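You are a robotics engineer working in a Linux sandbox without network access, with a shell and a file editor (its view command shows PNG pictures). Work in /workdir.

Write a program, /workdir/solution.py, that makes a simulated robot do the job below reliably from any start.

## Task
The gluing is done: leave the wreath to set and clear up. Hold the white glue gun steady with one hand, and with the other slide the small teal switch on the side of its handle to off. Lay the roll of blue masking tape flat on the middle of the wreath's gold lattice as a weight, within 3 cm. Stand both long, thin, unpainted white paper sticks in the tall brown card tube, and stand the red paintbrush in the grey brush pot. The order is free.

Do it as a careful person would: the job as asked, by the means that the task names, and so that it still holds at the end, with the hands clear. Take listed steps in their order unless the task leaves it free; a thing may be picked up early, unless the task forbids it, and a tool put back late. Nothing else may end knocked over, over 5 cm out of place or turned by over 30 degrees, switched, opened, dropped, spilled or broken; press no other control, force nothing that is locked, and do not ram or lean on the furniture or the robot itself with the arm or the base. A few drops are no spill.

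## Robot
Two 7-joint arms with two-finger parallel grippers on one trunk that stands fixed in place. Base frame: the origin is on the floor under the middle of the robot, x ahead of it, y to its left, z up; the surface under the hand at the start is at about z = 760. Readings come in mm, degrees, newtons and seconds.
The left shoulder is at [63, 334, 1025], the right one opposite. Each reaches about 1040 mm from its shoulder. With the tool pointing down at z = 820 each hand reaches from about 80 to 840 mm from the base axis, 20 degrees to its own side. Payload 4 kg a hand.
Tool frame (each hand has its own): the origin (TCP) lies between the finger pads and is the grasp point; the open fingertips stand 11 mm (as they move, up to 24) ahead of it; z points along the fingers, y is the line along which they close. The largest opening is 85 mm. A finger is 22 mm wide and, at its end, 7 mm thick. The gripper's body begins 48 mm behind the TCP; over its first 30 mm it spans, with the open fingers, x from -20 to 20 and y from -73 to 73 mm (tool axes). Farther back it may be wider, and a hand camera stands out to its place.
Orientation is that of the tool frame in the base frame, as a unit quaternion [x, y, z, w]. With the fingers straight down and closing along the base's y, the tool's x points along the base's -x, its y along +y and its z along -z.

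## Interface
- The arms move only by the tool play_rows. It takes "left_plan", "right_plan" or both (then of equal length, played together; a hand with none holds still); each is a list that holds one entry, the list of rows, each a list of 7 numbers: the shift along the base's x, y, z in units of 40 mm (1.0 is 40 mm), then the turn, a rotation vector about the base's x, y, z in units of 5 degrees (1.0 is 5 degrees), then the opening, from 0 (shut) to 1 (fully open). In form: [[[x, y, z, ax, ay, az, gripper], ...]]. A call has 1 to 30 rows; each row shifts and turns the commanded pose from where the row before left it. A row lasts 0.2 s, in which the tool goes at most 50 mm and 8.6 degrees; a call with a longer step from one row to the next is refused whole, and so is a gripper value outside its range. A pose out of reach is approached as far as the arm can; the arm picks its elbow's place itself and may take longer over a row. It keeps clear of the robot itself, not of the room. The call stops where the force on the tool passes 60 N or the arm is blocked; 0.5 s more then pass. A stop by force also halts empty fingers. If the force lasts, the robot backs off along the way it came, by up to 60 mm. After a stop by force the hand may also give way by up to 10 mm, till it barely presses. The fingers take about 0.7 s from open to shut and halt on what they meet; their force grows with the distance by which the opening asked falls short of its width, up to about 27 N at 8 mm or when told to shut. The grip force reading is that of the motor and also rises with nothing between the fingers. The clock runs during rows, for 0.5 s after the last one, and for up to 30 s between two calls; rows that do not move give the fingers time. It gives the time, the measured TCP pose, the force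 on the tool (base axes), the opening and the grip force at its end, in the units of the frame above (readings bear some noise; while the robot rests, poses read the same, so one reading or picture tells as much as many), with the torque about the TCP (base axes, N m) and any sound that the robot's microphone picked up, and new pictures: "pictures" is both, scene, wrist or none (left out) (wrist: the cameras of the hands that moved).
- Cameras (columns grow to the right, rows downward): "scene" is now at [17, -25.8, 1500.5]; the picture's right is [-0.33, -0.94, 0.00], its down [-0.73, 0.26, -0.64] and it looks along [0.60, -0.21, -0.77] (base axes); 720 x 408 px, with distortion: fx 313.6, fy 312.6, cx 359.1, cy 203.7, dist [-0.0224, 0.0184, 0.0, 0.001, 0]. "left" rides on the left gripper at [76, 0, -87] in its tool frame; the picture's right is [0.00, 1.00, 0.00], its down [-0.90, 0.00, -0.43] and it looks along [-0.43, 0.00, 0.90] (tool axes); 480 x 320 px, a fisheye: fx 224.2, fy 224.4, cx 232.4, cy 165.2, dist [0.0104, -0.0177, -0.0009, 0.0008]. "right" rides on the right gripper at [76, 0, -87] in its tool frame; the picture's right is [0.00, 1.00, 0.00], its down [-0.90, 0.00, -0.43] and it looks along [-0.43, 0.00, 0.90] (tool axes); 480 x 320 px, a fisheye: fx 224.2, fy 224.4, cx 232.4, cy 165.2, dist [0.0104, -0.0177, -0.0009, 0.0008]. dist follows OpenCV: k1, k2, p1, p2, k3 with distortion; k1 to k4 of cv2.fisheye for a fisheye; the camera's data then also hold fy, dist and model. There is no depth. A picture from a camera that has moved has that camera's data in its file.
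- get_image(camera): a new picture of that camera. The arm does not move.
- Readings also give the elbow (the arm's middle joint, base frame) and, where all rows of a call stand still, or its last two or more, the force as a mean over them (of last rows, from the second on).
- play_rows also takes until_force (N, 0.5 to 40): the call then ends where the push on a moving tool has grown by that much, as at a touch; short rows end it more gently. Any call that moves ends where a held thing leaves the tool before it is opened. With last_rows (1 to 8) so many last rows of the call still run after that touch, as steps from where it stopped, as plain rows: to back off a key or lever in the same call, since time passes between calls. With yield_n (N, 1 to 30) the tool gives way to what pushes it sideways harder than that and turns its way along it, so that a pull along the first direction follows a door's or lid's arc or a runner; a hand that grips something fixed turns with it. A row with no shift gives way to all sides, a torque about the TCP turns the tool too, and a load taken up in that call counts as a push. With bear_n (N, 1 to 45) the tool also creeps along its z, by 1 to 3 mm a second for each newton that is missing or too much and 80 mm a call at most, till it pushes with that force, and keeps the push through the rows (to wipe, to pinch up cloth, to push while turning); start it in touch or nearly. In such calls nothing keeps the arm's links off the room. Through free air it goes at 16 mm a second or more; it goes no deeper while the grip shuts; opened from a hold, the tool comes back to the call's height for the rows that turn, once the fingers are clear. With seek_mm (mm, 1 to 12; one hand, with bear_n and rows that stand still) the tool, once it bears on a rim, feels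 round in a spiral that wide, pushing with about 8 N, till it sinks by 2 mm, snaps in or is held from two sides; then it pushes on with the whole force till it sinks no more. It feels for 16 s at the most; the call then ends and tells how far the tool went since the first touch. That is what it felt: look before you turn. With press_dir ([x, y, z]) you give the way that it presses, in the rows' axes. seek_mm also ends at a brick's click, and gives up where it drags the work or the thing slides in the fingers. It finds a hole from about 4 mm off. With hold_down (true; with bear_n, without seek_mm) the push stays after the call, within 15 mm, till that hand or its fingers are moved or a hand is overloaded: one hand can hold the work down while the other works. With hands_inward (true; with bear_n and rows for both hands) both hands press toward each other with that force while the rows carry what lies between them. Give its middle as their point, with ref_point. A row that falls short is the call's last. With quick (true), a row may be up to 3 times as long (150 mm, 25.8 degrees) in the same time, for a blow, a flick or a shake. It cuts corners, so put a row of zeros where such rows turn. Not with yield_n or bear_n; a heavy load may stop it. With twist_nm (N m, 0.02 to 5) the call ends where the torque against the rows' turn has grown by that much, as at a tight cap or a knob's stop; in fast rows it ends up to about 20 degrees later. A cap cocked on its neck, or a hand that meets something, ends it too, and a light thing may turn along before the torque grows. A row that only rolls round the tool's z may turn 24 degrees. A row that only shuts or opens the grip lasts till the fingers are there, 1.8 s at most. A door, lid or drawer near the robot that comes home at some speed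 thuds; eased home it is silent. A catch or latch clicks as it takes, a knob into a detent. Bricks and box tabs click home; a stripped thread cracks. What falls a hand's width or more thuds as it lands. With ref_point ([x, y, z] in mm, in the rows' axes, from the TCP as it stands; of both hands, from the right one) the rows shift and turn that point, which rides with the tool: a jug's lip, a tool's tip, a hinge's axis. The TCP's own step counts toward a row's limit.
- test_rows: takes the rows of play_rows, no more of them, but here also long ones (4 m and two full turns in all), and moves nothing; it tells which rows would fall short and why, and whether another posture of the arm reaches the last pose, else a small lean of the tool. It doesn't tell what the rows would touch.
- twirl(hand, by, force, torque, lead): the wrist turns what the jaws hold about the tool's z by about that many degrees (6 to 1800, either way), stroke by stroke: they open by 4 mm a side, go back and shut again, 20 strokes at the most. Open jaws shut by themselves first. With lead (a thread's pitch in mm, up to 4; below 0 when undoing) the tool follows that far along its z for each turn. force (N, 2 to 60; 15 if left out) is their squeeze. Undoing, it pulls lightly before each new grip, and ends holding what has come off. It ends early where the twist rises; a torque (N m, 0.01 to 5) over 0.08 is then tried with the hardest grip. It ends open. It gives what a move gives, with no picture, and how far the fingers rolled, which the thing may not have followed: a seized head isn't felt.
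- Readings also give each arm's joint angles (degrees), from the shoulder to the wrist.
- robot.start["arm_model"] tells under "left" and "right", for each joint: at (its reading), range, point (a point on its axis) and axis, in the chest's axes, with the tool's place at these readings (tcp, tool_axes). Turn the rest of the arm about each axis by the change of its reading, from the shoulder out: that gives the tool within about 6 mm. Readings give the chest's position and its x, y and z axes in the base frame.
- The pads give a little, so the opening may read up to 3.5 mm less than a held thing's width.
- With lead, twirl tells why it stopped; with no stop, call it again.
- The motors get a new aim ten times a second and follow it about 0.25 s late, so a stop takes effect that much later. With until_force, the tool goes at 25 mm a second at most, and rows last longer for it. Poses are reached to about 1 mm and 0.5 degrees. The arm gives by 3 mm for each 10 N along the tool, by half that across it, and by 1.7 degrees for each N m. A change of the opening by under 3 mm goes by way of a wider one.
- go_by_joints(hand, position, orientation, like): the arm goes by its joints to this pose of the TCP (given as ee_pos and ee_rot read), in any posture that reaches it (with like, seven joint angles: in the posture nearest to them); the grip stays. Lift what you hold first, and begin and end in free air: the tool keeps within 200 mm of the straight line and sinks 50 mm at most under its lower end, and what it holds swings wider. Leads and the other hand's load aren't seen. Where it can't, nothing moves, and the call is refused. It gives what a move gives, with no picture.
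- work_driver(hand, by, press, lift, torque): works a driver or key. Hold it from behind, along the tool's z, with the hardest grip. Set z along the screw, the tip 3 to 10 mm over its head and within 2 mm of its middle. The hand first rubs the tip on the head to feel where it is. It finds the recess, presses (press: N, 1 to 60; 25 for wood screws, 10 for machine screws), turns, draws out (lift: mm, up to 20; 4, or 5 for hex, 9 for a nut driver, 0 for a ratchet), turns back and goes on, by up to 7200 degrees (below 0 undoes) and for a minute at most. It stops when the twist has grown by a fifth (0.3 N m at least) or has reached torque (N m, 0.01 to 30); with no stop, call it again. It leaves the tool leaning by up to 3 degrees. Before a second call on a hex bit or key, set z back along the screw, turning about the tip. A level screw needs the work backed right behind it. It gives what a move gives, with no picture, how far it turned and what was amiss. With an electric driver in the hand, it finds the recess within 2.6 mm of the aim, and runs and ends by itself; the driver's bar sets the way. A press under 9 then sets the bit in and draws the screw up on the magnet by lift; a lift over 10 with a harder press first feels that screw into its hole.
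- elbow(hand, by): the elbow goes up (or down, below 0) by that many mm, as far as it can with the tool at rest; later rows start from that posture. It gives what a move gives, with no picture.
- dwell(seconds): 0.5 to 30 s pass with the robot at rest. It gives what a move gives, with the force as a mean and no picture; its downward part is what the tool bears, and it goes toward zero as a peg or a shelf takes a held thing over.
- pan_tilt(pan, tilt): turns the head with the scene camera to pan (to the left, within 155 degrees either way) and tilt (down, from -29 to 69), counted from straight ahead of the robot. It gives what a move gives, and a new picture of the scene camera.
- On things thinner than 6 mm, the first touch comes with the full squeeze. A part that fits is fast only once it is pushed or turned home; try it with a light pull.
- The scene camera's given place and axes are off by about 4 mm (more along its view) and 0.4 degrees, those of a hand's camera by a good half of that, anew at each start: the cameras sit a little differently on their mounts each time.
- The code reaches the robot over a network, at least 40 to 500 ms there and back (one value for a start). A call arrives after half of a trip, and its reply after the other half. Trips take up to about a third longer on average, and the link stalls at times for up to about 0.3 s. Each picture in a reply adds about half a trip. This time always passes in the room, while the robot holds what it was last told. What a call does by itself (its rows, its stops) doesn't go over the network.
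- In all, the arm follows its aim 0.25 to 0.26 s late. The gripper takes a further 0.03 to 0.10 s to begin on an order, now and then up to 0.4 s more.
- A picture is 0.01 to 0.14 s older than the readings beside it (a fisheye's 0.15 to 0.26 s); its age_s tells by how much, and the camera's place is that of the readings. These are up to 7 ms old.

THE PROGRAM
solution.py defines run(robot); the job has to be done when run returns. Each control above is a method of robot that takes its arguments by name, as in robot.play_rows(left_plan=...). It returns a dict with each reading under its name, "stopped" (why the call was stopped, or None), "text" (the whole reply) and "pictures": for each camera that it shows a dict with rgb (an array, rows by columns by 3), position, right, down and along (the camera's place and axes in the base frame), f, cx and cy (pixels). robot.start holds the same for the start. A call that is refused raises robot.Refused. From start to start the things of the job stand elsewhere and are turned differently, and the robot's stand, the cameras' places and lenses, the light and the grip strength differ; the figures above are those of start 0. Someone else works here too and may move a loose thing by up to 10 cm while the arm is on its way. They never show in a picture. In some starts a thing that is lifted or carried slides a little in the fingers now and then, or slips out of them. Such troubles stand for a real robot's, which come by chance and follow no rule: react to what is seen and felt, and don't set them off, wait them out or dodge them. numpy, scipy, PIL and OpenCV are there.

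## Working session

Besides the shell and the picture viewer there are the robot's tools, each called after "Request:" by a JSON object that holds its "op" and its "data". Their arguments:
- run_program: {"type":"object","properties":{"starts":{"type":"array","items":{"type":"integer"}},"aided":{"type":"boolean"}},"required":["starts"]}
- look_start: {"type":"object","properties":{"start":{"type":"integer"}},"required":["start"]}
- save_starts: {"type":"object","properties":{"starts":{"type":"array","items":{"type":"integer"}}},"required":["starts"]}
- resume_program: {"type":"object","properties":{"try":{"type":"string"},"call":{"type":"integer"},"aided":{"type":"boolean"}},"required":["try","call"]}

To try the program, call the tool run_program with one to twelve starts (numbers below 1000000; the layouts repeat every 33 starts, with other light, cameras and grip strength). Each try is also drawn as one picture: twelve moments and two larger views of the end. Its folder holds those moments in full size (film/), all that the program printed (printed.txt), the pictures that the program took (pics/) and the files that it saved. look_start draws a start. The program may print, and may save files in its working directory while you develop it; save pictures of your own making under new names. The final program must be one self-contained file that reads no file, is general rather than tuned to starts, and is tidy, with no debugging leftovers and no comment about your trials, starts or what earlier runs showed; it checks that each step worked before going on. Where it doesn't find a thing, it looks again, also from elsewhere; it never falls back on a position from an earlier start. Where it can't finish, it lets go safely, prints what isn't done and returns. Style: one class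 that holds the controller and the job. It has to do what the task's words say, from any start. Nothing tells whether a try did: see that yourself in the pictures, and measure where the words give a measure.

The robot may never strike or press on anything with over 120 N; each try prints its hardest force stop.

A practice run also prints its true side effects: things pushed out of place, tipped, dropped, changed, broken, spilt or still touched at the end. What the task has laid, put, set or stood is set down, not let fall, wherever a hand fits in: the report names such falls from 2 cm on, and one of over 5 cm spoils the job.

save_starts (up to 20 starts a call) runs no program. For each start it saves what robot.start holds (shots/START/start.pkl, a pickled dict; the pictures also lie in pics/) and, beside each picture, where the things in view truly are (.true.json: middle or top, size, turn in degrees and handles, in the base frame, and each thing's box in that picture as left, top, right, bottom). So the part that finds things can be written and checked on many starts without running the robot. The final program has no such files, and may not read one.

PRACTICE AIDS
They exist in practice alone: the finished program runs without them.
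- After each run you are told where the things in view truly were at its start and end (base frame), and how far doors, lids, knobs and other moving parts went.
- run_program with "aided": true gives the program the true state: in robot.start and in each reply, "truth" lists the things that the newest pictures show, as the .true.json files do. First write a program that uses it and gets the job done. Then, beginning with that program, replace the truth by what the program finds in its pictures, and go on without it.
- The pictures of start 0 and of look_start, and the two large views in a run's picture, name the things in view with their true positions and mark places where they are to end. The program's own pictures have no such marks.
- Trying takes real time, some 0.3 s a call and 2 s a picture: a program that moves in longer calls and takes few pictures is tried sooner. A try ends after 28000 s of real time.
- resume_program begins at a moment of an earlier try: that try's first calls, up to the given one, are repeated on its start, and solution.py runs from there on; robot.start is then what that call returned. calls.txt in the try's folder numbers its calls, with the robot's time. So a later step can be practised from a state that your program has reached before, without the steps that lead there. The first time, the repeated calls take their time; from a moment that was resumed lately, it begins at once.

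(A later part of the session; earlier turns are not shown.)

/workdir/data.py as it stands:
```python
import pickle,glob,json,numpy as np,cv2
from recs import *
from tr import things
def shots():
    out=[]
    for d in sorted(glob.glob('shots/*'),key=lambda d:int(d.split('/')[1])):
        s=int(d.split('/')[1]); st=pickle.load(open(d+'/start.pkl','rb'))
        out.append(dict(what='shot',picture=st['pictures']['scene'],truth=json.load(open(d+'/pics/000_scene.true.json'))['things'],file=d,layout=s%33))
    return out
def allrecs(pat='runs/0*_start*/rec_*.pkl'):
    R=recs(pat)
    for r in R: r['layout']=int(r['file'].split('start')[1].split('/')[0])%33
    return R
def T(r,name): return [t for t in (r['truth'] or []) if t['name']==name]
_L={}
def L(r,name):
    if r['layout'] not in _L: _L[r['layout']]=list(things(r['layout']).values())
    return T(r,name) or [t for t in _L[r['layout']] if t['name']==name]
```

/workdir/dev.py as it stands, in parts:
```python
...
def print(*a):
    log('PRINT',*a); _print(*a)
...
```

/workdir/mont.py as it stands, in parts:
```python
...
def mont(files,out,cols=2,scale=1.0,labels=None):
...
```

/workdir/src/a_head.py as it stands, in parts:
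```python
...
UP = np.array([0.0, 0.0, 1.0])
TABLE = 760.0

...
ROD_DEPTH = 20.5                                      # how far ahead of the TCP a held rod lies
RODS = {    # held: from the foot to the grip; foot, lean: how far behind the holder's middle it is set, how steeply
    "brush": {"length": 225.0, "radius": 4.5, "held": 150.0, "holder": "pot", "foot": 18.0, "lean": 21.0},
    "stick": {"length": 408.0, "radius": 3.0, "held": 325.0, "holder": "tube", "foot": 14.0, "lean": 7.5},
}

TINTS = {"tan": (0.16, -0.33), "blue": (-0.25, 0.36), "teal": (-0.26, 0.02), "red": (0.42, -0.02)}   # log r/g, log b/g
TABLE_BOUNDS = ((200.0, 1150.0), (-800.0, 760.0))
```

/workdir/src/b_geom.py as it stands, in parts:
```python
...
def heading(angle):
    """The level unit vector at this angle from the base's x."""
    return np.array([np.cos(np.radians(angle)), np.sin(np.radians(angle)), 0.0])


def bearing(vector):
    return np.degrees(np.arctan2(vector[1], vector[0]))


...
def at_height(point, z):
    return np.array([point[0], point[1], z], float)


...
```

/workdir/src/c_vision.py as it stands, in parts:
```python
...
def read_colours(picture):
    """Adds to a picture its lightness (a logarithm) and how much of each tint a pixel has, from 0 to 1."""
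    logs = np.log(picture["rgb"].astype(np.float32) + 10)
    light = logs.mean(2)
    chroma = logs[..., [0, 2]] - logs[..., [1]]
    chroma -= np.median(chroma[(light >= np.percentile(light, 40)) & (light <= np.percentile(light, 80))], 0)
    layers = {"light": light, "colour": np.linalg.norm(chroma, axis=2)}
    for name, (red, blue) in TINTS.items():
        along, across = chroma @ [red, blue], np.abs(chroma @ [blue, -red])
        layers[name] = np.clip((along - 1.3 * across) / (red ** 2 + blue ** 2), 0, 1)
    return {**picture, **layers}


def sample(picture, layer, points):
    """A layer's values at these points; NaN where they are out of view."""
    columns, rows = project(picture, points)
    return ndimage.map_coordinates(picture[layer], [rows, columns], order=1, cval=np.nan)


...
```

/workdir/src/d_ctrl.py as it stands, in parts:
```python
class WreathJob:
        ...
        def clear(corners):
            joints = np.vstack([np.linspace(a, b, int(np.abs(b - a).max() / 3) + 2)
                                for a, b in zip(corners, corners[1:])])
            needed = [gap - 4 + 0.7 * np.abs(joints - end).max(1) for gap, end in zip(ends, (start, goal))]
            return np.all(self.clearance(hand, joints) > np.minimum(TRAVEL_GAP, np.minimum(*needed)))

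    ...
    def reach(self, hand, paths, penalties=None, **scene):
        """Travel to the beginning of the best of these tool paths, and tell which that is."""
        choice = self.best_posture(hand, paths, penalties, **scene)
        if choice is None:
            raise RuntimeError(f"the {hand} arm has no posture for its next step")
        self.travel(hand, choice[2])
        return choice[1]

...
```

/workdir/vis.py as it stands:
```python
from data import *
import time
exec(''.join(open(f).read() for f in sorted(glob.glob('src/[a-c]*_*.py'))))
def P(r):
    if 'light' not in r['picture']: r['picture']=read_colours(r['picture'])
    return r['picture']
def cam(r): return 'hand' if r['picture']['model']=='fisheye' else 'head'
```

View /workdir/v/g.png

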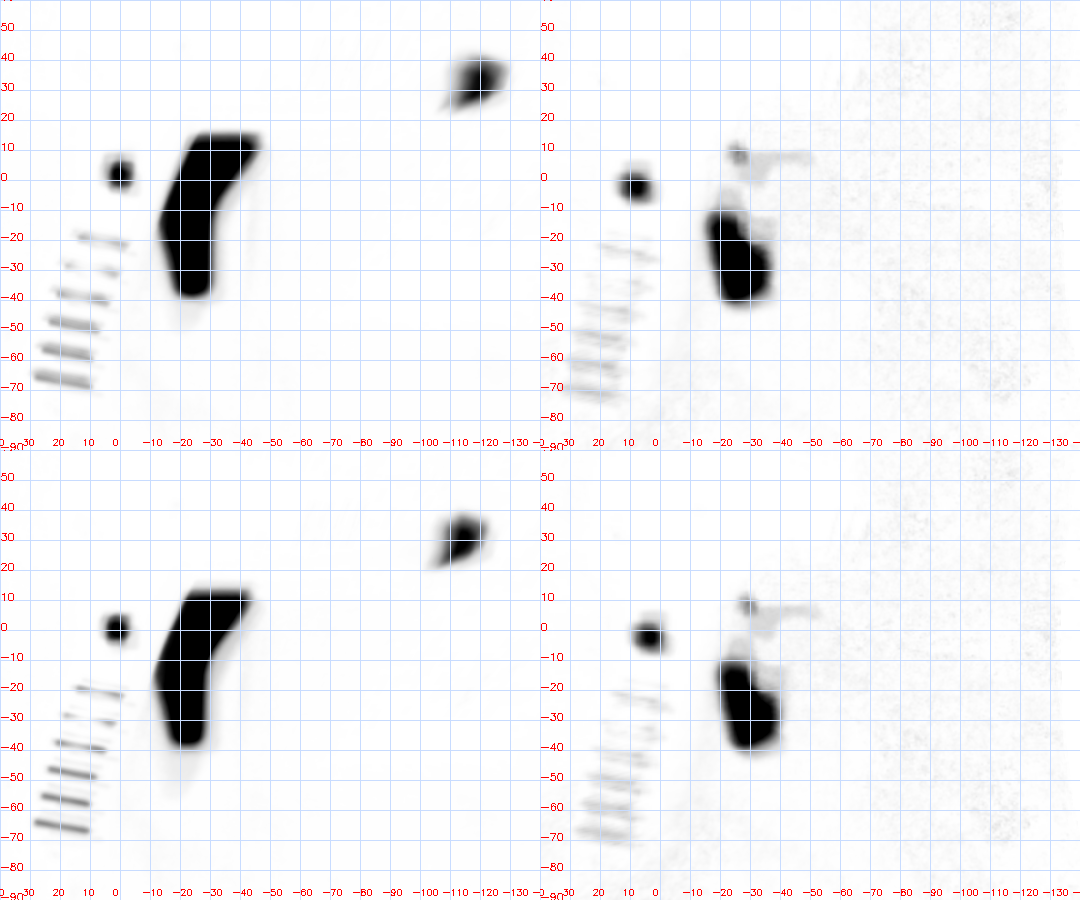

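```bash
cd /workdir && cat > t7.py <<'EOF'
from vis import *; from mont import mont
def strip(r,t,half=30,ext=260,step=1.0):
    d=heading(t['yaw']); n=np.cross(UP,d)
    S,U=np.meshgrid(np.arange(-ext,ext,step),np.arange(-half,half,step))
    pts=np.array(t['centre'])+S[...,None]*d+U[...,None]*n
    v=sample(P(r),'light',pts); return v
ims=[]
for r in allrecs('runs/00[78]_start*/rec_001_survey.pkl')[2:11]:
    for t in L(r,'unpainted paper stick'):
        v=strip(r,t); ims.append(cv2.cvtColor(np.clip(128+400*np.nan_to_num(v-np.nanmedian(v)),0,255).astype(np.uint8),8))
for r in [r for r in allrecs('runs/008_start*/rec_*_stick.pkl') if r['what']=='stick'][::2][:9]+[r for r in allrecs('runs/008_start*/rec_*_stick.pkl') if r['what']=='stick'][1::2][:9]:
    t=min(T(r,'unpainted paper stick'),key=lambda t:np.linalg.norm(t['centre']-r['picture']['position']))
    v=strip(r,t); ims.append(cv2.cvtColor(np.clip(128+400*np.nan_to_num(v-np.nanmedian(v)),0,255).astype(np.uint8),8))
mont(ims,'v/g.png',2,1.2)
EOF
python3 t7.py
```

```text
/workdir/t7.py:13: RuntimeWarning: All-NaN slice encountered
  v=strip(r,t); ims.append(cv2.cvtColor(np.clip(128+400*np.nan_to_num(v-np.nanmedian(v)),0,255).astype(np.uint8),8))
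```

View /workdir/v/g.png

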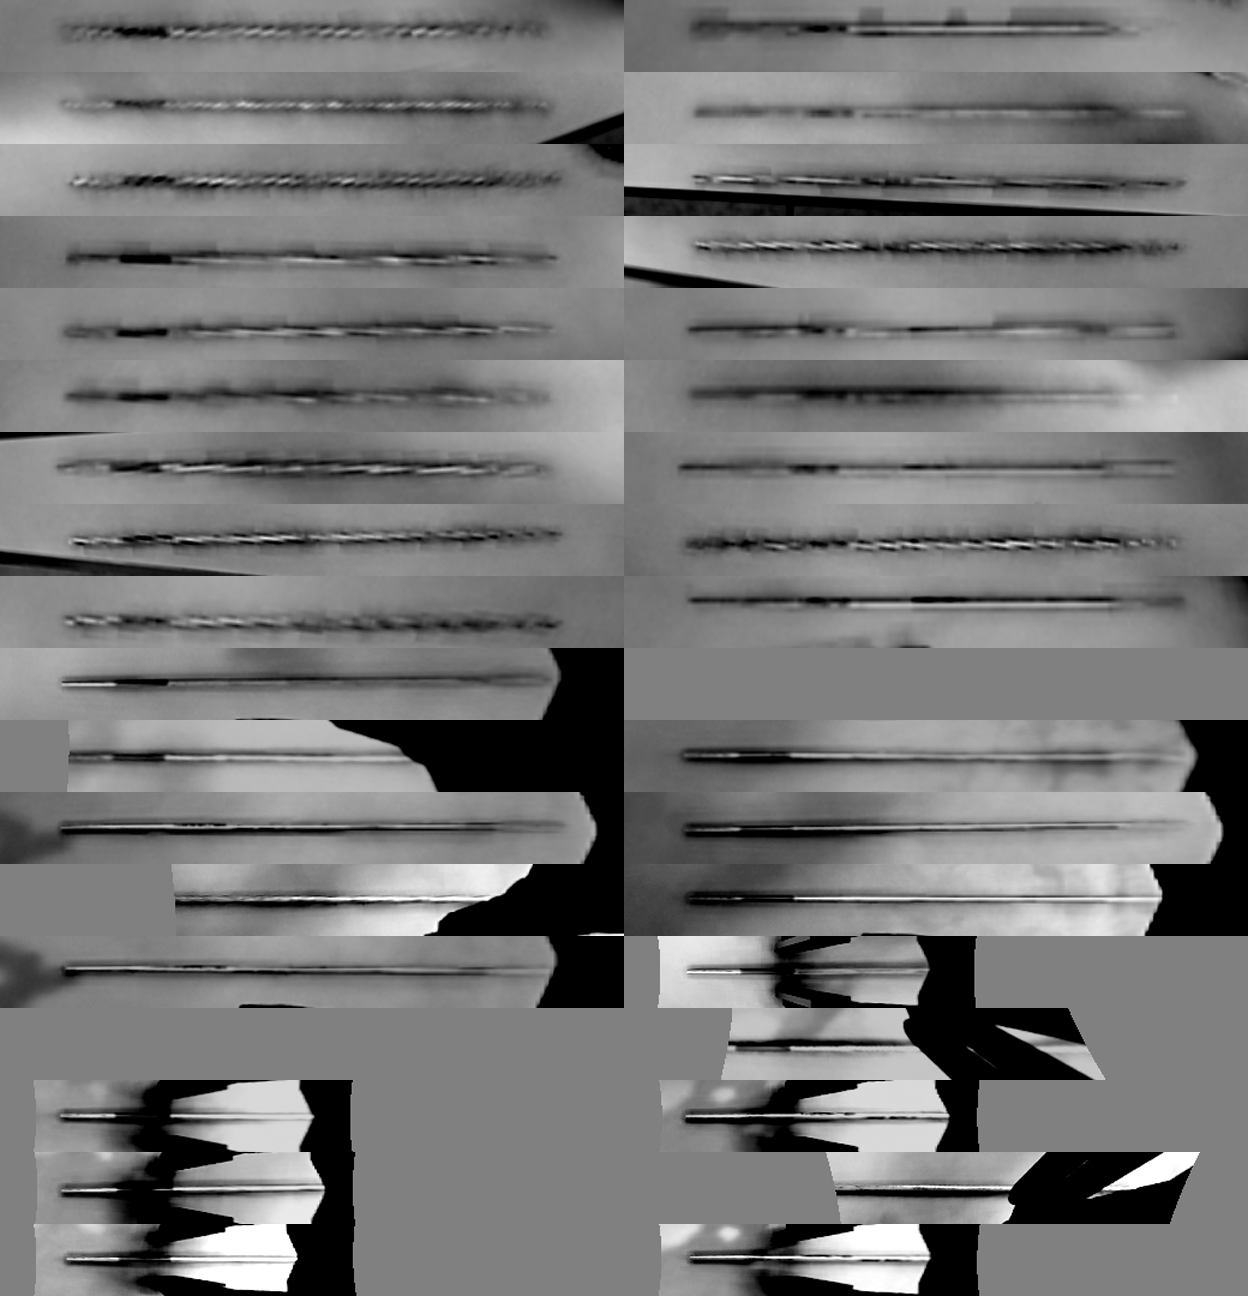

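```bash
cd /workdir && python3 - <<'EOF'
p='src/c_vision.py'; s=open(p).read()
s=s.replace('''    layers = {"light": light, "colour": np.linalg.norm(chroma, axis=2)}
''','''    colour = np.linalg.norm(chroma, axis=2)
    detail = ndimage.gaussian_filter(np.abs(light - ndimage.gaussian_filter(light, 2)), 1)
    grain = np.percentile(detail, 30)
    pale_detail = np.clip((detail - 1.5 * grain) / (0.012 + 1.5 * grain), 0, 1) * np.clip(2 - colour / 0.1, 0, 1)
    layers = {"light": light, "colour": colour, "detail": pale_detail}
''')
s=s.replace('''    """Adds to a picture its lightness (a logarithm) and how much of each tint a pixel has, from 0 to 1."""''',
'''    """Adds layers to a picture: lightness and colourfulness (logarithms), fine colourless detail and tints (0 to 1)."""''')
s+='''

def peaks(values, apart, least):
    """The indices of the local maxima above least, the highest first."""
    found = np.argwhere((values == ndimage.maximum_filter(values, apart)) & (values > least))
    return found[np.argsort(-values[tuple(found.T)])]


def rod_matches(picture, kind, origin, plane, size, step, angles, reach=np.inf):
    """Match a rod's look in a plane (two unit rows) round origin, which its top end is within reach of.

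    Gives (score, ends) for the best matches, the best first; the ends are its foot and its top.
    """
    profile = RODS[kind]["look"]
    names = ["light", *dict.fromkeys(layer for layer, _, _, _ in profile)]
    count = int(size / step)
    offsets = np.moveaxis(np.mgrid[-count:count + 1, -count:count + 1] * step, 0, -1)
    view = np.nan_to_num(np.dstack([sample(picture, name, origin + offsets @ plane) for name in names]))
    too_far = np.linalg.norm(offsets, axis=2) > reach

    def mean_along(values, first, last):
        total = np.cumsum(values, 0)
        first, last = (np.clip(np.arange(len(values)) + round(end / step), 0, len(values) - 1) for end in (first, last))
        return (total[last] - total[first]) / (last - first).max()

    def beside(values, gap):
        return np.roll(values, round(gap / step), 1), np.roll(values, -round(gap / step), 1)

    matches = []
    for angle in angles:
        spin = cv2.getRotationMatrix2D((count, count), -float(angle), 1)
        layers = dict(zip(names, np.moveaxis(cv2.warpAffine(view, spin, view.shape[:2]), 2, 0)))
        lines = {name: np.maximum(layers[name] - sum(beside(layers[name], 14)) / 2, 0) for name in names[1:]}
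        score = sum(weight * mean_along(lines[name], first, last) for name, first, last, weight in profile)
        border = np.clip(np.subtract(*beside(layers["light"], 9)), -0.12, 0.12)
        score -= 5 * np.abs(mean_along(border, -RODS[kind]["length"], 0)) * (kind == "stick")
        score[too_far] = 0
        along, across = heading(angle)[:2] @ plane, heading(angle + 90)[:2] @ plane
        for _ in range(3):
            row, column = np.unravel_index(np.argmax(score), score.shape)
            top = origin + offsets[row, column] @ [along, across]
            matches.append((score[row, column], np.array([top - RODS[kind]["length"] * along, top])))
            score[:, max(0, column - round(12 / step)):column + round(12 / step)] = 0
    return sorted(matches, key=lambda match: -match[0])
'''
open(p,'w').write(s)
p='src/a_head.py'; s=open(p).read()
a=s.index('RODS = {'); b=s.index('TINTS')
s=s[:a]+'''# held: from the foot to the grip; foot and lean: how far behind the holder's middle it is set, and how steeply;
# look: the picture's layers along it, as layer, from and to (counted from the top end) and weight.
RODS = {
    "brush": {"length": 225.0, "radius": 4.5, "held": 150.0, "holder": "pot", "foot": 18.0, "lean": 21.0,
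              "look": [("red", -195, -56, 0.8), ("red", -86, -56, 0.3), ("red", -52, 10, -0.8), ("tan", -30, -3, 0.5)]},
    "stick": {"length": 408.0, "radius": 3.0, "held": 325.0, "holder": "tube", "foot": 14.0, "lean": 7.5,
              "look": [("detail", -408, 0, 0.8), ("detail", -40, 0, 0.2), ("detail", 4, 50, -0.35),
                       ("detail", -458, -412, -0.35)]},
}
'''+s[b:]
open(p,'w').write(s)
p='src/cc_find.py'; s=open(p).read()
s=s.replace('DBG=[]\n','''

def find_rods(picture, kind):
    """The ends (foot, top) of each such rod that lies on the table."""
    origin = at_height(np.mean(TABLE_BOUNDS, 1), TABLE + RODS[kind]["radius"])
    angles = np.arange(0, 180, 1.25) if kind == "stick" else np.arange(0, 360, 3.0)
    rods = []
    for score, ends in rod_matches(picture, kind, origin, LEVEL, 800, 3.0, angles):
        spots = np.linspace(*ends, 40)
        is_new = all(np.mean(distance.cdist(spots, np.linspace(*rod, 80)).min(1) < 15) < 0.35 for rod in rods)
        if is_new and len(DBG)<4: DBG.append(score); rods.append(ends)
    return rods


def follow_rod(picture, kind, near):
    """The ends of a lying rod, seen from close above its top end."""
    angles = bearing(near[1] - near[0]) + np.arange(-20, 20.5, 1.0)
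    score, ends = rod_matches(picture, kind, near[1], LEVEL, 270, 1.0, angles, reach=60)[0]
    DBG.append(score)
    return ends if score > 0.1 else None
DBG=[]
''')
open(p,'w').write(s)
EOF
sed -i 's/^TABLE = 760.0/LEVEL = np.eye(3)[:2]\nTABLE = 760.0/' src/a_head.py
cat > ev2.py <<'EOF'
from vis import *
import sys
np.set_printoptions(suppress=True,linewidth=160)
def ends(t):
    d = heading(t['yaw']) * t['size'][0] / 2
    return np.array([np.array(t['centre']) - d, np.array(t['centre']) + d])
def rods(r,kind):
    if kind=='stick': return [ends(t) for t in T(r,'unpainted paper stick') if t['centre'][2]<790]
    g=L(r,'glue gun')[0]['centre']
    return [ends(t) for t in T(r,'art brush') if t['centre'][2]<790 and np.hypot(t['centre'][0]-g[0]-70,t['centre'][1]-g[1]-237)>15]
def err(e,t,kind):
    c=[e,e[::-1]] if kind=='stick' else [e]
    return min(np.linalg.norm((x-t)[:,:2],axis=1).max() for x in c)
if __name__=='__main__':
  kind=sys.argv[1]
  D=[r for r in allrecs(sys.argv[2] if len(sys.argv)>2 else 'runs/00[78]_start*/rec_*_survey.pkl') if abs(r['poses']['left'][0][1]-620)<5 and abs(r['poses']['right'][0][1]+620)<5]
  for r in D[::int(sys.argv[3]) if len(sys.argv)>3 else 1]:
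    DBG.clear(); t0=time.time(); F=find_rods(P(r),kind); tr=rods(r,kind)
    print(r['file'][5:-11],len(tr),'%.1fs'%(time.time()-t0),' '.join('%.2f/%s'%(s,'%.0f'%e if e<80 else 'X(%d,%d|%d)'%(*f.mean(0)[:2],bearing(f[1]-f[0]))) for s,f in zip(DBG,F) for e in [min([err(f,t,kind) for t in tr]+[999])]))
EOF
python3 ev2.py stick 'runs/00[78]_start*/rec_*_survey.pkl' 3; python3 ev2.py brush 'runs/00[78]_start*/rec_*_survey.pkl' 4
```

```text
007_start0/rec_001 2 1.8s 0.60/X(152,435|93) 0.58/X(239,115|88) 0.53/X(582,-614|130) 0.47/X(890,-48|76)
007_start0/rec_020 2 1.8s 0.58/X(243,118|90) 0.54/X(582,-614|130) 0.46/X(232,431|87) 0.45/X(1027,-536|158)
007_start0/rec_044 1 1.6s 0.55/X(586,-620|131) 0.53/X(243,115|90) 0.49/X(243,-798|92) 0.46/X(232,431|87)
007_start1/rec_004 2 1.9s 0.51/X(528,-504|132) 0.49/X(844,55|76) 0.49/X(534,-70|87) 0.47/X(158,-682|123)
007_start1/rec_013 2 1.9s 0.52/X(528,-504|132) 0.48/X(530,-121|86) 0.48/X(845,58|75) 0.46/X(158,-682|123)
007_start1/rec_027 2 1.8s 0.51/X(528,-504|132) 0.48/X(534,-70|87) 0.48/X(158,-682|123) 0.46/X(154,444|93)
007_start1/rec_056 0 1.8s 0.48/X(469,-433|136) 0.47/X(158,-682|123) 0.46/X(150,456|93) 0.45/X(209,-559|107)
007_start2/rec_015 2 1.9s 0.56/X(267,160|90) 0.48/X(1297,501|116) 0.48/X(150,-495|102) 0.45/X(274,-637|101)
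007_start2/rec_037 1 1.7s 0.58/X(266,-710|90) 0.57/X(267,165|88) 0.49/X(113,-659|0) 0.48/X(137,-623|113)
007_start3/rec_007 2 1.8s 0.61/15 0.61/4 0.52/X(246,-235|90) 0.51/X(245,121|87)
007_start3/rec_027 2 1.9s 0.66/15 0.60/4 0.55/X(245,124|87) 0.49/X(246,-247|90)
008_start1/rec_001 2 1.8s 0.54/X(845,58|75) 0.52/X(526,-501|132) 0.47/X(151,438|93) 0.44/X(644,-629|115)
008_start1/rec_018 2 1.6s 0.52/X(526,-501|132) 0.45/X(159,-685|123) 0.45/X(209,-559|107) 0.44/X(643,-627|115)
008_start1/rec_047 0 1.6s 0.48/X(469,-433|136) 0.47/X(150,453|93) 0.45/X(159,-685|123) 0.43/X(209,-559|107)
008_start14/rec_015 2 1.7s 0.61/X(248,118|88) 0.53/9 0.53/X(161,433|93) 0.50/X(621,-716|132)
008_start14/rec_037 1 1.9s 0.59/X(252,118|90) 0.58/7 0.55/X(249,-786|92) 0.49/X(311,-718|177)
008_start16/rec_006 2 1.8s 0.60/7 0.50/9 0.49/X(247,154|87) 0.48/X(246,-182|91)
008_start16/rec_025 2 1.8s 0.59/7 0.49/X(247,154|87) 0.48/X(246,-182|91) 0.47/9
008_start16/rec_047 1 1.8s 0.62/7 0.61/X(246,-749|91) 0.52/X(246,148|87) 0.45/X(260,-631|107)
008_start18/rec_007 2 1.7s 0.54/X(234,-667|111) 0.53/5 0.49/X(49,-704|101) 0.44/X(716,-39|76)
008_start18/rec_029 2 1.8s 0.53/2 0.53/7 0.52/X(233,-664|111) 0.49/X(46,-704|101)
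008_start19/rec_001 2 1.9s 0.51/X(152,474|93) 0.49/X(981,737|173) 0.49/X(775,23|76) 0.49/X(247,-761|91)
008_start19/rec_018 2 1.8s 0.49/X(981,737|173) 0.49/X(245,-773|90) 0.48/X(255,-639|106) 0.47/X(605,-622|130)
008_start19/rec_047 0 1.9s 0.58/X(247,-753|92) 0.52/X(605,-622|130) 0.49/X(152,471|93) 0.48/X(981,737|173)
008_start24/rec_011 2 2.0s 0.56/X(932,-557|161) 0.53/X(910,0|75) 0.49/X(252,148|90) 0.48/X(244,-739|93)
008_start24/rec_026 2 1.8s 0.55/X(932,-557|161) 0.53/X(910,0|75) 0.48/X(1042,-497|158) 0.48/X(244,-739|93)
008_start24/rec_048 2 1.9s 0.56/X(932,-557|161) 0.48/X(244,-750|92) 0.48/X(1042,-497|158) 0.46/X(248,-190|88)
008_start31/rec_001 2 1.9s 0.56/X(567,-564|137) 0.49/X(241,-751|93) 0.48/X(247,-644|106) 0.46/X(145,451|95)
008_start31/rec_018 2 1.9s 0.55/X(558,-555|137) 0.49/X(241,-751|93) 0.48/X(246,-638|106) 0.46/X(146,448|95)
008_start9/rec_001 2 1.9s 0.47/X(183,-552|111) 0.47/X(854,-46|75) 0.47/10 0.45/X(131,600|57)
008_start9/rec_018 2 2.0s 0.46/X(186,-551|111) 0.46/X(131,600|57) 0.45/10 0.43/X(175,-679|127)
008_start9/rec_047 0 2.0s 0.45/X(131,600|57) 0.43/X(79,-496|105) 0.43/X(156,454|93) 0.41/X(725,-28|77)
007_start0/rec_001 1 2.1s 0.95/9 0.48/X(829,-499|-18) 0.47/X(1087,678|-45) 0.46/X(968,-775|159)
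007_start0/rec_029 0 2.0s 0.93/X(364,181|93) 0.46/X(968,-771|162) 0.46/X(1089,676|-45) 0.45/X(832,-500|-18)
007_start1/rec_001 1 2.2s 0.84/9 0.48/X(1052,797|-54) 0.45/X(787,-397|-18) 0.45/X(1236,698|171)
007_start1/rec_013 1 2.2s 0.84/9 0.51/X(1056,792|-54) 0.45/X(1250,709|174) 0.44/X(1168,637|125)
007_start1/rec_036 0 2.1s 0.99/X(440,506|77) 0.48/X(1052,797|-54) 0.45/X(787,-397|-18) 0.45/X(1165,642|126)
007_start2/rec_007 1 2.2s 0.69/11 0.46/X(1143,721|-6) 0.46/X(1337,700|174) 0.45/X(1246,616|117)
007_start2/rec_037 0 2.0s 0.80/X(497,538|3) 0.46/X(1245,618|117) 0.45/X(1152,800|-63) 0.44/X(1143,721|-6)
007_start3/rec_015 1 2.0s 0.91/13 0.50/X(873,-494|159) 0.49/X(1113,687|-50) 0.48/X(1097,653|-27)
007_start3/rec_047 0 2.2s 1.01/X(401,440|80) 0.50/X(981,-787|156) 0.50/X(871,-498|156) 0.48/X(1109,692|-50)
008_start1/rec_018 1 2.1s 0.80/6 0.48/X(1056,792|-54) 0.47/X(787,-397|-18) 0.44/X(1220,692|171)
008_start14/rec_001 1 2.0s 1.06/9 0.49/X(1115,689|-50) 0.48/X(979,-785|156) 0.46/X(847,-504|-18)
008_start14/rec_027 0 2.2s 0.97/X(498,272|-23) 0.51/X(1115,689|-50) 0.46/X(1238,538|129) 0.45/X(934,-518|180)
008_start16/rec_006 1 2.0s 1.03/6 0.48/X(1119,749|-57) 0.46/X(930,-454|-177) 0.46/X(754,-412|-30)
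008_start16/rec_028 1 2.1s 1.04/6 0.46/X(931,-458|180) 0.46/X(1117,752|-57) 0.45/X(754,-412|-30)
008_start18/rec_001 1 2.1s 0.69/14 0.40/X(1080,746|-50) 0.40/X(874,-506|180) 0.39/X(1193,603|126)
008_start18/rec_029 0 1.9s 0.62/X(519,405|-9) 0.40/X(1196,604|129) 0.40/X(1080,758|-54) 0.39/X(748,-518|-42)
008_start19/rec_007 1 2.0s 0.93/6 0.50/X(1123,774|-59) 0.46/X(841,-443|-18) 0.45/X(977,-722|156)
008_start19/rec_037 0 2.2s 0.88/X(590,600|66) 0.51/X(570,600|42) 0.47/X(1123,774|-59) 0.46/X(1112,702|-12)
008_start24/rec_011 1 2.1s 1.09/11 0.55/X(884,-466|138) 0.54/X(857,-511|162) 0.49/X(950,-516|-14)
008_start24/rec_036 1 2.2s 1.07/11 0.55/X(884,-466|138) 0.54/X(857,-511|162) 0.50/X(1138,755|-59)
008_start24/rec_068 0 2.1s 1.14/X(491,456|75) 0.55/X(857,-511|162) 0.49/X(874,-488|180) 0.49/X(1141,749|-59)
008_start31/rec_018 1 2.3s 0.91/14 0.46/X(1092,732|-50) 0.44/X(1065,682|-18) 0.43/X(1251,622|162)
008_start9/rec_007 1 2.3s 1.05/12 0.46/X(901,-559|-14) 0.45/X(930,-784|155) 0.43/X(758,-530|-42)
008_start9/rec_037 0 2.5s 1.12/X(409,356|84) 0.48/X(883,-515|180) 0.45/X(866,-570|144) 0.44/X(901,-559|-14)
```

```bash
cd /workdir && cat > t8.py <<'EOF'
from vis import *; from mont import mont
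ims=[]
for f in ('007_start0','008_start1','008_start19','008_start24'):
    r=allrecs(f'runs/{f}/rec_001_survey.pkl')[0]; p=P(r)
    X,Y=np.meshgrid(np.arange(1150,150,-2.5),np.arange(850,-850,-2.5),indexing='ij')
    v=np.nan_to_num(sample(p,'detail',np.stack([X,Y,0*X+763],-1)))
    ims.append(cv2.cvtColor((255*v).astype(np.uint8),8))
mont(ims,'v/g.png',2)
EOF
python3 t8.py
```

```text
(no output)
```

View /workdir/v/g.png

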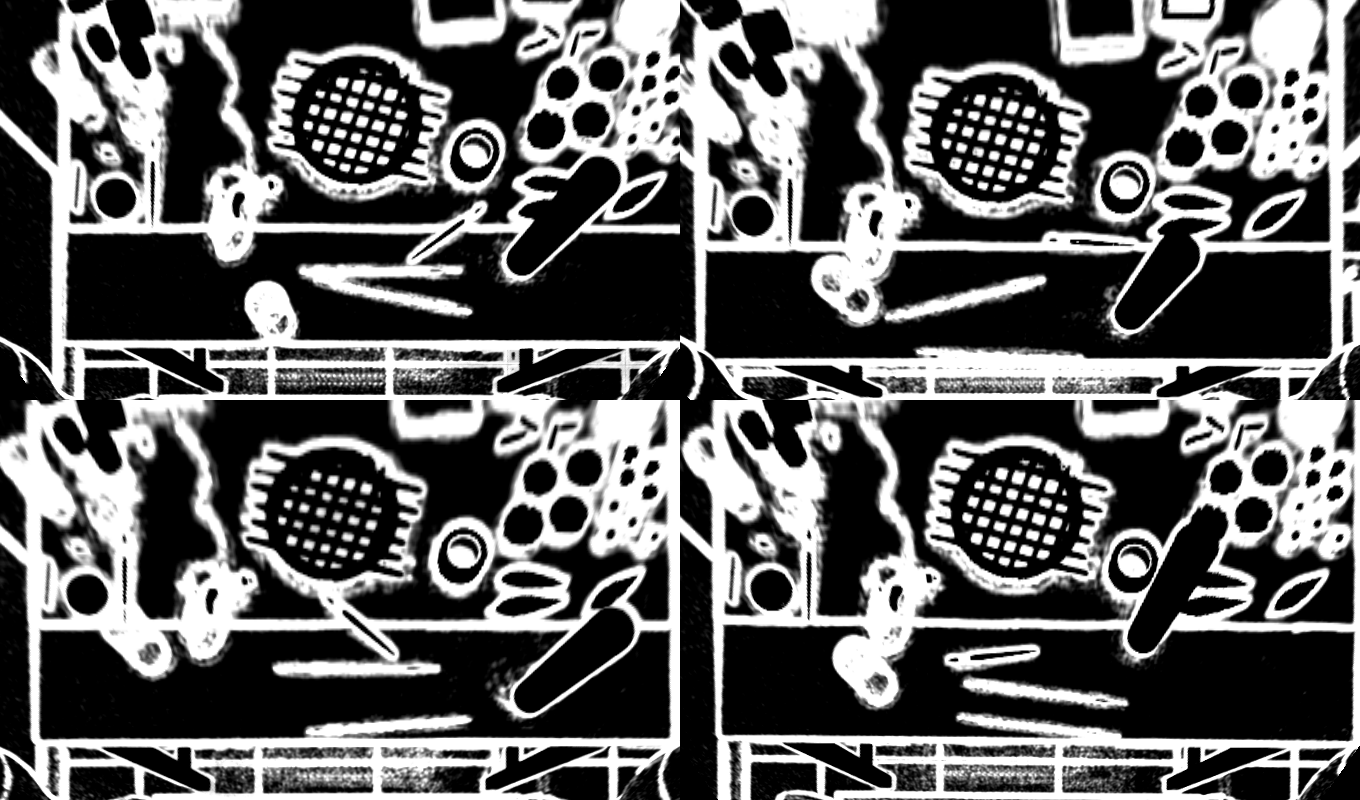

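```bash
cd /workdir && python3 - <<'EOF'
p='src/c_vision.py'; s=open(p).read()
a=s.index('    detail = ndimage.gaussian_filter'); b=s.index('    for name, (red, blue)')
s=s[:a]+'''    layers = {"light": light, "colour": colour}
'''+s[b:]
s=s.replace('''lightness and colourfulness (logarithms), fine colourless detail and tints (0 to 1).''','''its lightness and colourfulness (logarithms) and its tints (0 to 1).''')
a=s.index('def rod_matches')
s=s[:a]+'''def mean_along(values, first, last):
    """For each row, the mean of the rows that lie from first to last beyond it."""
    total = np.cumsum(values, 0)
    low, high = (np.clip(np.arange(len(values)) + round(end), 0, len(values) - 1) for end in (first, last))
    return (total[high] - total[low]) / (round(last) - round(first))


def beside(values, gap):
    return np.roll(values, round(gap), 1), np.roll(values, -round(gap), 1)


def thin(values, gap):
    """By how much each value stands out from those to its left and right."""
    return np.maximum(values - sum(beside(values, gap)) / 2, 0)


def brush_look(step, red, tan):
    """How well a brush fits that ends at each place: a red handle, a bare ferrule, brown bristles."""
    red, tan = thin(red, 14 / step), thin(tan, 14 / step)
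    parts = [(red, -195, -56, 0.8), (red, -86, -56, 0.3), (red, -52, 10, -0.8), (tan, -30, -3, 0.5)]
    return sum(weight * mean_along(layer, first / step, last / step) for layer, first, last, weight in parts)


def stick_look(step, light, colour):
    """How well a stick fits that ends at each place: a fine colourless line with the same ground on both sides."""
    across = np.ones((1, int(7 / step) * 2 + 1), np.uint8)
    fine = cv2.morphologyEx(light, cv2.MORPH_CLOSE, across) - cv2.morphologyEx(light, cv2.MORPH_OPEN, across)
    fine = np.clip(cv2.GaussianBlur(fine, (0, 0), 2 / step) / FINE, 0, 1) * np.clip(2 - colour / 0.1, 0, 1)
    line = thin(fine, 14 / step)
    parts = [(line, -408, 0, 0.8), (line, -40, 0, 0.2), (line, 4, 50, -0.35), (line, -458, -412, -0.35)]
    border = mean_along(np.clip(np.subtract(*beside(light, 9 / step)), -0.12, 0.12), -408 / step, 0)
    return sum(weight * mean_along(layer, first / step, last / step) for layer, first, last, weight in parts) \\
        - BORDER * np.abs(border)
FINE=0.06; BORDER=4


def rod_matches(picture, kind, origin, plane, size, step, angles, reach=np.inf, front=-np.inf):
    """Match a rod in a plane (two unit rows) round origin, beyond x = front and with its top end within reach.

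    Gives (score, ends) for the best matches, the best first; the ends are its foot and its top.
    """
    look, names = (brush_look, ("red", "tan")) if kind == "brush" else (stick_look, ("light", "colour"))
    count = int(size / step)
    offsets = np.moveaxis(np.mgrid[-count:count + 1, -count:count + 1] * step, 0, -1)
    points = origin + offsets @ plane
    views = [np.nan_to_num(sample(picture, name, points)).astype(np.float32) * (points[..., 0] > front)
             for name in names]
    within_reach = np.linalg.norm(offsets, axis=2) < reach
    matches = []
    for angle in angles:
        spin = cv2.getRotationMatrix2D((count, count), -float(angle), 1)
        score = look(step, *(cv2.warpAffine(view, spin, view.shape) for view in views)) * within_reach
        along, across = heading(angle)[:2] @ plane, heading(angle + 90)[:2] @ plane
        for _ in range(3):
            row, column = np.unravel_index(np.argmax(score), score.shape)
            top = origin + offsets[row, column] @ [along, across]
            matches.append((score[row, column], np.array([top - RODS[kind]["length"] * along, top])))
            score[:, max(0, column - round(12 / step)):column + round(12 / step)] = 0
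    return sorted(matches, key=lambda match: -match[0])
'''
open(p,'w').write(s)
p='src/a_head.py'; s=open(p).read()
a=s.index('# held: from'); b=s.index('TINTS')
s=s[:a]+'''RODS = {    # held: from the foot to the grip; foot, lean: how far behind the holder's middle it is set, how steeply
    "brush": {"length": 225.0, "radius": 4.5, "held": 150.0, "holder": "pot", "foot": 18.0, "lean": 21.0},
    "stick": {"length": 408.0, "radius": 3.0, "held": 325.0, "holder": "tube", "foot": 14.0, "lean": 7.5},
}
'''+s[b:]
open(p,'w').write(s)
p='src/cc_find.py'; s=open(p).read()
s=s.replace('''def find_rods(picture, kind):''','''def find_front(picture):
    """The x of the table's near edge, where the picture gets darker toward the robot."""
    x, y = np.meshgrid(np.arange(120.0, 450.0, 2), np.arange(-450.0, 451.0, 10), indexing="ij")
    light = sample(picture, "light", np.dstack([x, y, np.full_like(x, TABLE)]))
    fall = np.percentile(np.nan_to_num(light[4:] - light[:-4]), 25, axis=1)
    edges = peaks(fall, 9, 0.1)
    return x[edges.max() + 2, 0] if len(edges) else TABLE_BOUNDS[0][0]


def find_rods(picture, kind, front):''').replace("800, 3.0, angles):","800, 3.0, angles, front=front):")
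open(p,'w').write(s)
EOF
sed -i 's/F=find_rods(P(r),kind)/fr=find_front(P(r)); F=find_rods(P(r),kind,fr)/; s/len(tr),/len(tr),int(fr-L(r,"glue gun")[0]["centre"][0]),/' ev2.py;  python3 ev2.py stick 'runs/00[78]_start*/rec_*_survey.pkl' 3
```

```text
007_start0/rec_001 2 -336 1.9s 0.86/X(495,709|0) 0.85/16 0.75/13 0.53/X(1076,-416|91)
007_start0/rec_020 2 -337 1.9s 0.89/X(495,709|0) 0.85/16 0.77/13 0.53/X(1079,-413|92)
007_start0/rec_044 1 -337 1.8s 0.78/X(495,709|0) 0.75/6 0.53/X(1083,-420|93) 0.53/X(494,779|178)
007_start1/rec_004 2 -332 1.9s 0.75/7 0.55/69 0.52/X(876,-822|178) 0.52/X(1035,-315|91)
007_start1/rec_013 2 -332 1.8s 0.76/7 0.57/69 0.53/X(818,-804|6) 0.52/X(876,-822|178)
007_start1/rec_027 2 -332 1.6s 0.76/7 0.56/69 0.53/X(815,-804|6) 0.53/X(1035,-315|91)
007_start1/rec_056 0 -332 1.8s 0.57/X(614,-626|123) 0.51/X(876,-822|178) 0.51/X(1477,175|88) 0.50/X(999,-115|5)
007_start2/rec_015 2 -336 1.6s 0.75/7 0.74/8 0.54/X(476,-822|1) 0.52/X(1129,-312|92)
007_start2/rec_037 1 -336 1.6s 0.83/8 0.58/X(893,-607|152) 0.52/X(476,-822|1) 0.51/X(1477,175|88)
007_start3/rec_007 2 -328 1.7s 0.79/4 0.79/X(504,712|0) 0.67/15 0.54/X(503,778|178)
007_start3/rec_027 2 -328 1.7s 0.80/X(504,712|0) 0.74/12 0.72/4 0.53/X(1072,-219|3)
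008_start1/rec_001 2 -332 1.7s 0.74/24 0.65/30 0.53/X(879,-819|178) 0.53/X(1002,-114|4)
008_start1/rec_018 2 -332 1.9s 0.73/7 0.66/24 0.54/X(879,-819|178) 0.53/X(1035,-312|91)
008_start1/rec_047 0 -332 1.8s 0.59/X(614,-625|121) 0.54/X(876,-822|178) 0.52/X(1035,-315|91) 0.51/X(1477,-218|91)
008_start14/rec_015 2 -326 1.8s 0.88/5 0.85/4 0.84/X(525,709|178) 0.54/X(1107,-418|95)
008_start14/rec_037 1 -326 1.9s 0.93/7 0.79/X(525,709|178) 0.52/X(1111,-421|96) 0.51/X(1062,-222|6)
008_start16/rec_006 2 -326 1.8s 0.84/7 0.83/5 0.53/X(1104,-362|96) 0.51/X(839,761|173)
008_start16/rec_025 2 -326 1.7s 0.87/8 0.84/7 0.53/X(1104,-362|96) 0.51/X(864,-827|177)
008_start16/rec_047 1 -326 1.8s 0.89/7 0.53/X(1093,-361|91) 0.51/X(839,761|173) 0.51/X(1477,175|88)
008_start18/rec_007 2 -330 1.7s 0.84/2 0.75/8 0.70/X(483,709|0) 0.52/X(479,779|178)
008_start18/rec_029 2 -330 1.7s 0.85/2 0.72/7 0.72/X(459,709|0) 0.51/X(870,779|1)
008_start19/rec_001 2 -334 1.6s 0.86/13 0.78/9 0.69/X(813,765|175) 0.51/X(1477,175|88)
008_start19/rec_018 2 -334 1.8s 0.86/9 0.78/9 0.69/X(813,765|175) 0.51/X(1477,175|88)
008_start19/rec_047 0 -334 1.6s 0.69/X(813,765|175) 0.51/X(496,770|2) 0.51/X(1477,175|88) 0.51/X(1477,-218|91)
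008_start24/rec_011 2 -330 1.7s 0.82/5 0.76/14 0.62/X(859,757|172) 0.53/X(1101,-370|92)
008_start24/rec_026 2 -330 1.7s 0.82/4 0.76/14 0.63/X(839,761|173) 0.53/X(1101,-370|92)
008_start24/rec_048 2 -330 1.7s 0.82/4 0.76/7 0.63/X(859,757|172) 0.53/X(1101,-370|92)
008_start31/rec_001 2 -340 1.7s 0.87/9 0.79/11 0.53/X(1087,-363|95) 0.51/X(1477,-218|91)
008_start31/rec_018 2 -341 1.8s 0.90/9 0.82/12 0.52/X(1087,-363|95) 0.51/X(1477,-218|91)
008_start9/rec_001 2 -328 1.8s 0.79/5 0.69/X(427,715|1) 0.68/38 0.55/X(1018,-210|3)
008_start9/rec_018 2 -330 1.8s 0.79/5 0.70/X(415,715|1) 0.68/35 0.53/X(1022,-209|2)
008_start9/rec_047 0 -330 1.8s 0.63/X(532,715|178) 0.54/X(1017,-212|5) 0.50/X(1477,-218|91) 0.49/X(1474,175|88)
```

```bash
cd /workdir && python3 - <<'EOF'
p='src/c_vision.py'; s=open(p).read()
s=s.replace('''    return np.maximum(values - sum(beside(values, gap)) / 2, 0)''','''    return values - sum(beside(values, gap)) / 2''')
s=s.replace('''red, tan = thin(red, 14 / step), thin(tan, 14 / step)''','''red, tan = thin(red, 14 / step), thin(tan, 14 / step)''')
s=s.replace('''(red, -52, 10, -0.8)''','''(np.abs(red), -52, 10, -0.8)''')
s=s.replace('''(line, 4, 50, -0.35), (line, -458, -412, -0.35)]''','''(more, 4, 50, -0.35), (more, -458, -412, -0.35)]''')
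s=s.replace('''    line = thin(fine, 14 / step)
''','''    line = thin(fine, 14 / step)
    more = np.maximum(line, 0)
''')
s=s.replace('''reach=np.inf, front=-np.inf):
    """Match a rod in a plane (two unit rows) round origin, beyond x = front and with its top end within reach.''','''reach=np.inf, bounds=None):
    """Match a rod in a plane (two unit rows) round origin, within bounds of x and y, its top end within reach.''')
s=s.replace('''    views = [np.nan_to_num(sample(picture, name, points)).astype(np.float32) * (points[..., 0] > front)
             for name in names]
''','''    inside = bounds is None or np.all((points[..., :2] > bounds[:, 0]) & (points[..., :2] < bounds[:, 1]), axis=2)
    views = [np.nan_to_num(sample(picture, name, points)).astype(np.float32) * inside for name in names]
''')
open(p,'w').write(s)
p='src/cc_find.py'; s=open(p).read()
a=s.index('def find_front'); b=s.index('def follow_rod')
s=s[:a]+'''def find_table(picture):
    """The bounds of x and y of the table top within the arms' reach; beyond an edge the picture is darker."""
    def edge(outward, first, last, along):
        places = np.arange(first, last, 2.0)
        points = places[:, None, None] * outward + along[:, None] * np.abs(np.cross(UP, outward)) + TABLE * UP
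        light = sample(picture, "light", points)
        found = peaks(np.percentile(np.nan_to_num(light[:-4] - light[4:]), 30, axis=1), 9, 0.1)
        return places[found.min() + 1] if len(found) else last

    (near, far), (right, left) = REACH
    near = -edge(heading(180), -450, -near, np.arange(-450.0, 451.0, 10))
    along = near + np.arange(20.0, 500.0, 10)
    return np.array([[near, far], [-edge(heading(-90), 500, -right, along), edge(heading(90), 500, left, along)]])


def find_rods(picture, kind, table):
    """The ends (foot, top) of each such rod that lies on the table."""
    origin = at_height(table.mean(1), TABLE + RODS[kind]["radius"])
    angles = np.arange(0, 180, 1.25) if kind == "stick" else np.arange(0, 360, 3.0)
    rods = []
    for score, ends in rod_matches(picture, kind, origin, LEVEL, 870, 3.0, angles, bounds=table):
        spots = np.linspace(*ends, 40)
        is_new = all(np.mean(distance.cdist(spots, np.linspace(*rod, 80)).min(1) < 15) < 0.35 for rod in rods)
        if is_new and len(DBG)<4: DBG.append(score); rods.append(ends)
    return rods


'''+s[b:]
open(p,'w').write(s)
EOF
sed -i 's/TABLE_BOUNDS = .*/REACH = ((150.0, 1100.0), (-820.0, 820.0))/' src/a_head.py; sed -i 's/TABLE_BOUNDS/REACH/' src/c_vision.py
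sed -i 's/find_front/find_table/; s/int(fr-L(r,"glue gun")\[0\]\["centre"\]\[0\])/int(fr[0,0]-L(r,"glue gun")[0]["centre"][0]),int(fr[1,1]-L(r,"glue gun")[0]["centre"][1]),int(fr[1,0])/' ev2.py;  python3 ev2.py stick 'runs/00[78]_start*/rec_*_survey.pkl' 3
```

```text
007_start0/rec_001 2 -334 466 -820 2.7s 0.82/16 0.74/13 0.54/X(1089,-413|95) 0.40/X(772,296|171)
007_start0/rec_020 2 -335 467 -820 2.8s 0.82/16 0.75/13 0.56/X(1089,-413|95) 0.38/X(905,494|25)
007_start0/rec_044 1 -335 469 -820 2.6s 0.78/8 0.46/X(1089,-418|95) 0.44/X(935,-729|148) 0.40/X(574,227|0)
007_start1/rec_004 2 -330 466 -792 2.5s 0.87/2 0.68/30 0.51/X(1035,-314|91) 0.49/X(533,-655|90)
007_start1/rec_013 2 -330 466 -792 2.7s 0.87/2 0.67/22 0.51/X(1035,-314|91) 0.48/X(533,-655|90)
007_start1/rec_027 2 -330 466 -792 2.4s 0.86/2 0.67/25 0.51/X(1035,-314|91) 0.49/X(533,-655|90)
007_start1/rec_056 0 -330 466 -792 2.4s 0.65/X(610,-618|123) 0.53/X(1040,-313|93) 0.45/X(896,353|32) 0.42/X(566,335|0)
007_start2/rec_015 2 -334 452 -784 2.3s 0.77/11 0.73/19 0.38/X(978,553|173) 0.36/X(652,562|3)
007_start2/rec_037 1 -334 452 -784 2.3s 0.82/14 0.54/X(892,-604|154) 0.39/X(972,554|173) 0.35/X(951,-669|142)
007_start3/rec_007 2 -326 471 -820 2.3s 0.71/6 0.62/17 0.41/X(782,297|171) 0.41/X(913,495|25)
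007_start3/rec_027 2 -326 469 -820 2.2s 0.68/4 0.67/15 0.40/X(818,240|11) 0.40/X(808,473|178)
008_start1/rec_001 2 -330 466 -792 2.2s 0.81/2 0.62/27 0.51/X(1034,-311|91) 0.45/X(899,354|32)
008_start1/rec_018 2 -330 466 -792 2.2s 0.84/3 0.64/31 0.53/X(1040,-314|93) 0.45/X(896,352|32)
008_start1/rec_047 0 -330 468 -792 2.2s 0.68/X(612,-620|123) 0.51/X(1035,-317|91) 0.48/X(888,341|35) 0.43/X(554,332|0)
008_start14/rec_015 2 -324 459 -820 2.2s 0.86/6 0.83/5 0.40/X(937,457|173) 0.38/X(930,219|36)
008_start14/rec_037 1 -324 459 -820 2.1s 0.89/6 0.39/X(821,242|11) 0.39/X(621,234|0) 0.37/X(940,457|173)
008_start16/rec_006 2 -324 462 -820 2.2s 0.84/8 0.82/8 0.47/X(798,521|177) 0.36/X(1089,-366|90)
008_start16/rec_025 2 -324 463 -820 2.1s 0.86/8 0.85/8 0.47/X(795,521|177) 0.36/X(1089,-366|90)
008_start16/rec_047 1 -324 463 -820 2.0s 0.90/8 0.47/X(798,521|177) 0.43/X(991,-810|147) 0.38/X(1089,-363|90)
008_start18/rec_007 2 -328 459 -820 2.1s 0.83/2 0.69/5 0.42/X(806,474|178) 0.36/X(885,248|32)
008_start18/rec_029 2 -328 459 -820 2.1s 0.85/2 0.70/4 0.40/X(806,474|178) 0.36/X(1040,-417|93)
008_start19/rec_001 2 -332 480 -820 2.0s 0.86/8 0.78/8 0.39/X(861,533|176) 0.37/X(513,290|77)
008_start19/rec_018 2 -332 481 -820 2.0s 0.86/8 0.78/8 0.39/X(861,533|176) 0.38/X(614,294|0)
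008_start19/rec_047 0 -330 481 -820 2.1s 0.42/X(770,-776|141) 0.38/X(859,533|176) 0.36/X(916,562|26) 0.36/X(612,294|0)
008_start24/rec_011 2 -328 470 -820 2.2s 0.87/4 0.80/6 0.44/X(622,283|0) 0.38/X(799,525|177)
008_start24/rec_026 2 -328 470 -820 2.0s 0.87/4 0.81/6 0.43/X(622,283|0) 0.39/X(799,525|177)
008_start24/rec_048 2 -328 470 -820 2.0s 0.86/4 0.81/6 0.48/X(622,283|0) 0.38/X(825,292|11)
008_start31/rec_001 2 -338 462 -820 2.0s 0.87/14 0.85/11 0.39/X(575,-759|90) 0.38/X(909,545|27)
008_start31/rec_018 2 -339 460 -820 2.2s 0.90/14 0.89/11 0.39/X(1086,-362|93) 0.38/X(575,-759|90)
008_start9/rec_001 2 -326 472 -820 2.3s 0.91/4 0.81/5 0.46/X(904,264|28) 0.42/X(731,305|171)
008_start9/rec_018 2 -328 473 -820 2.1s 0.86/3 0.78/4 0.43/X(904,294|18) 0.43/X(897,254|31)
008_start9/rec_047 0 -328 473 -820 2.3s 0.43/X(1056,-420|95) 0.43/X(787,254|12) 0.40/X(730,305|171) 0.40/X(913,271|27)
```

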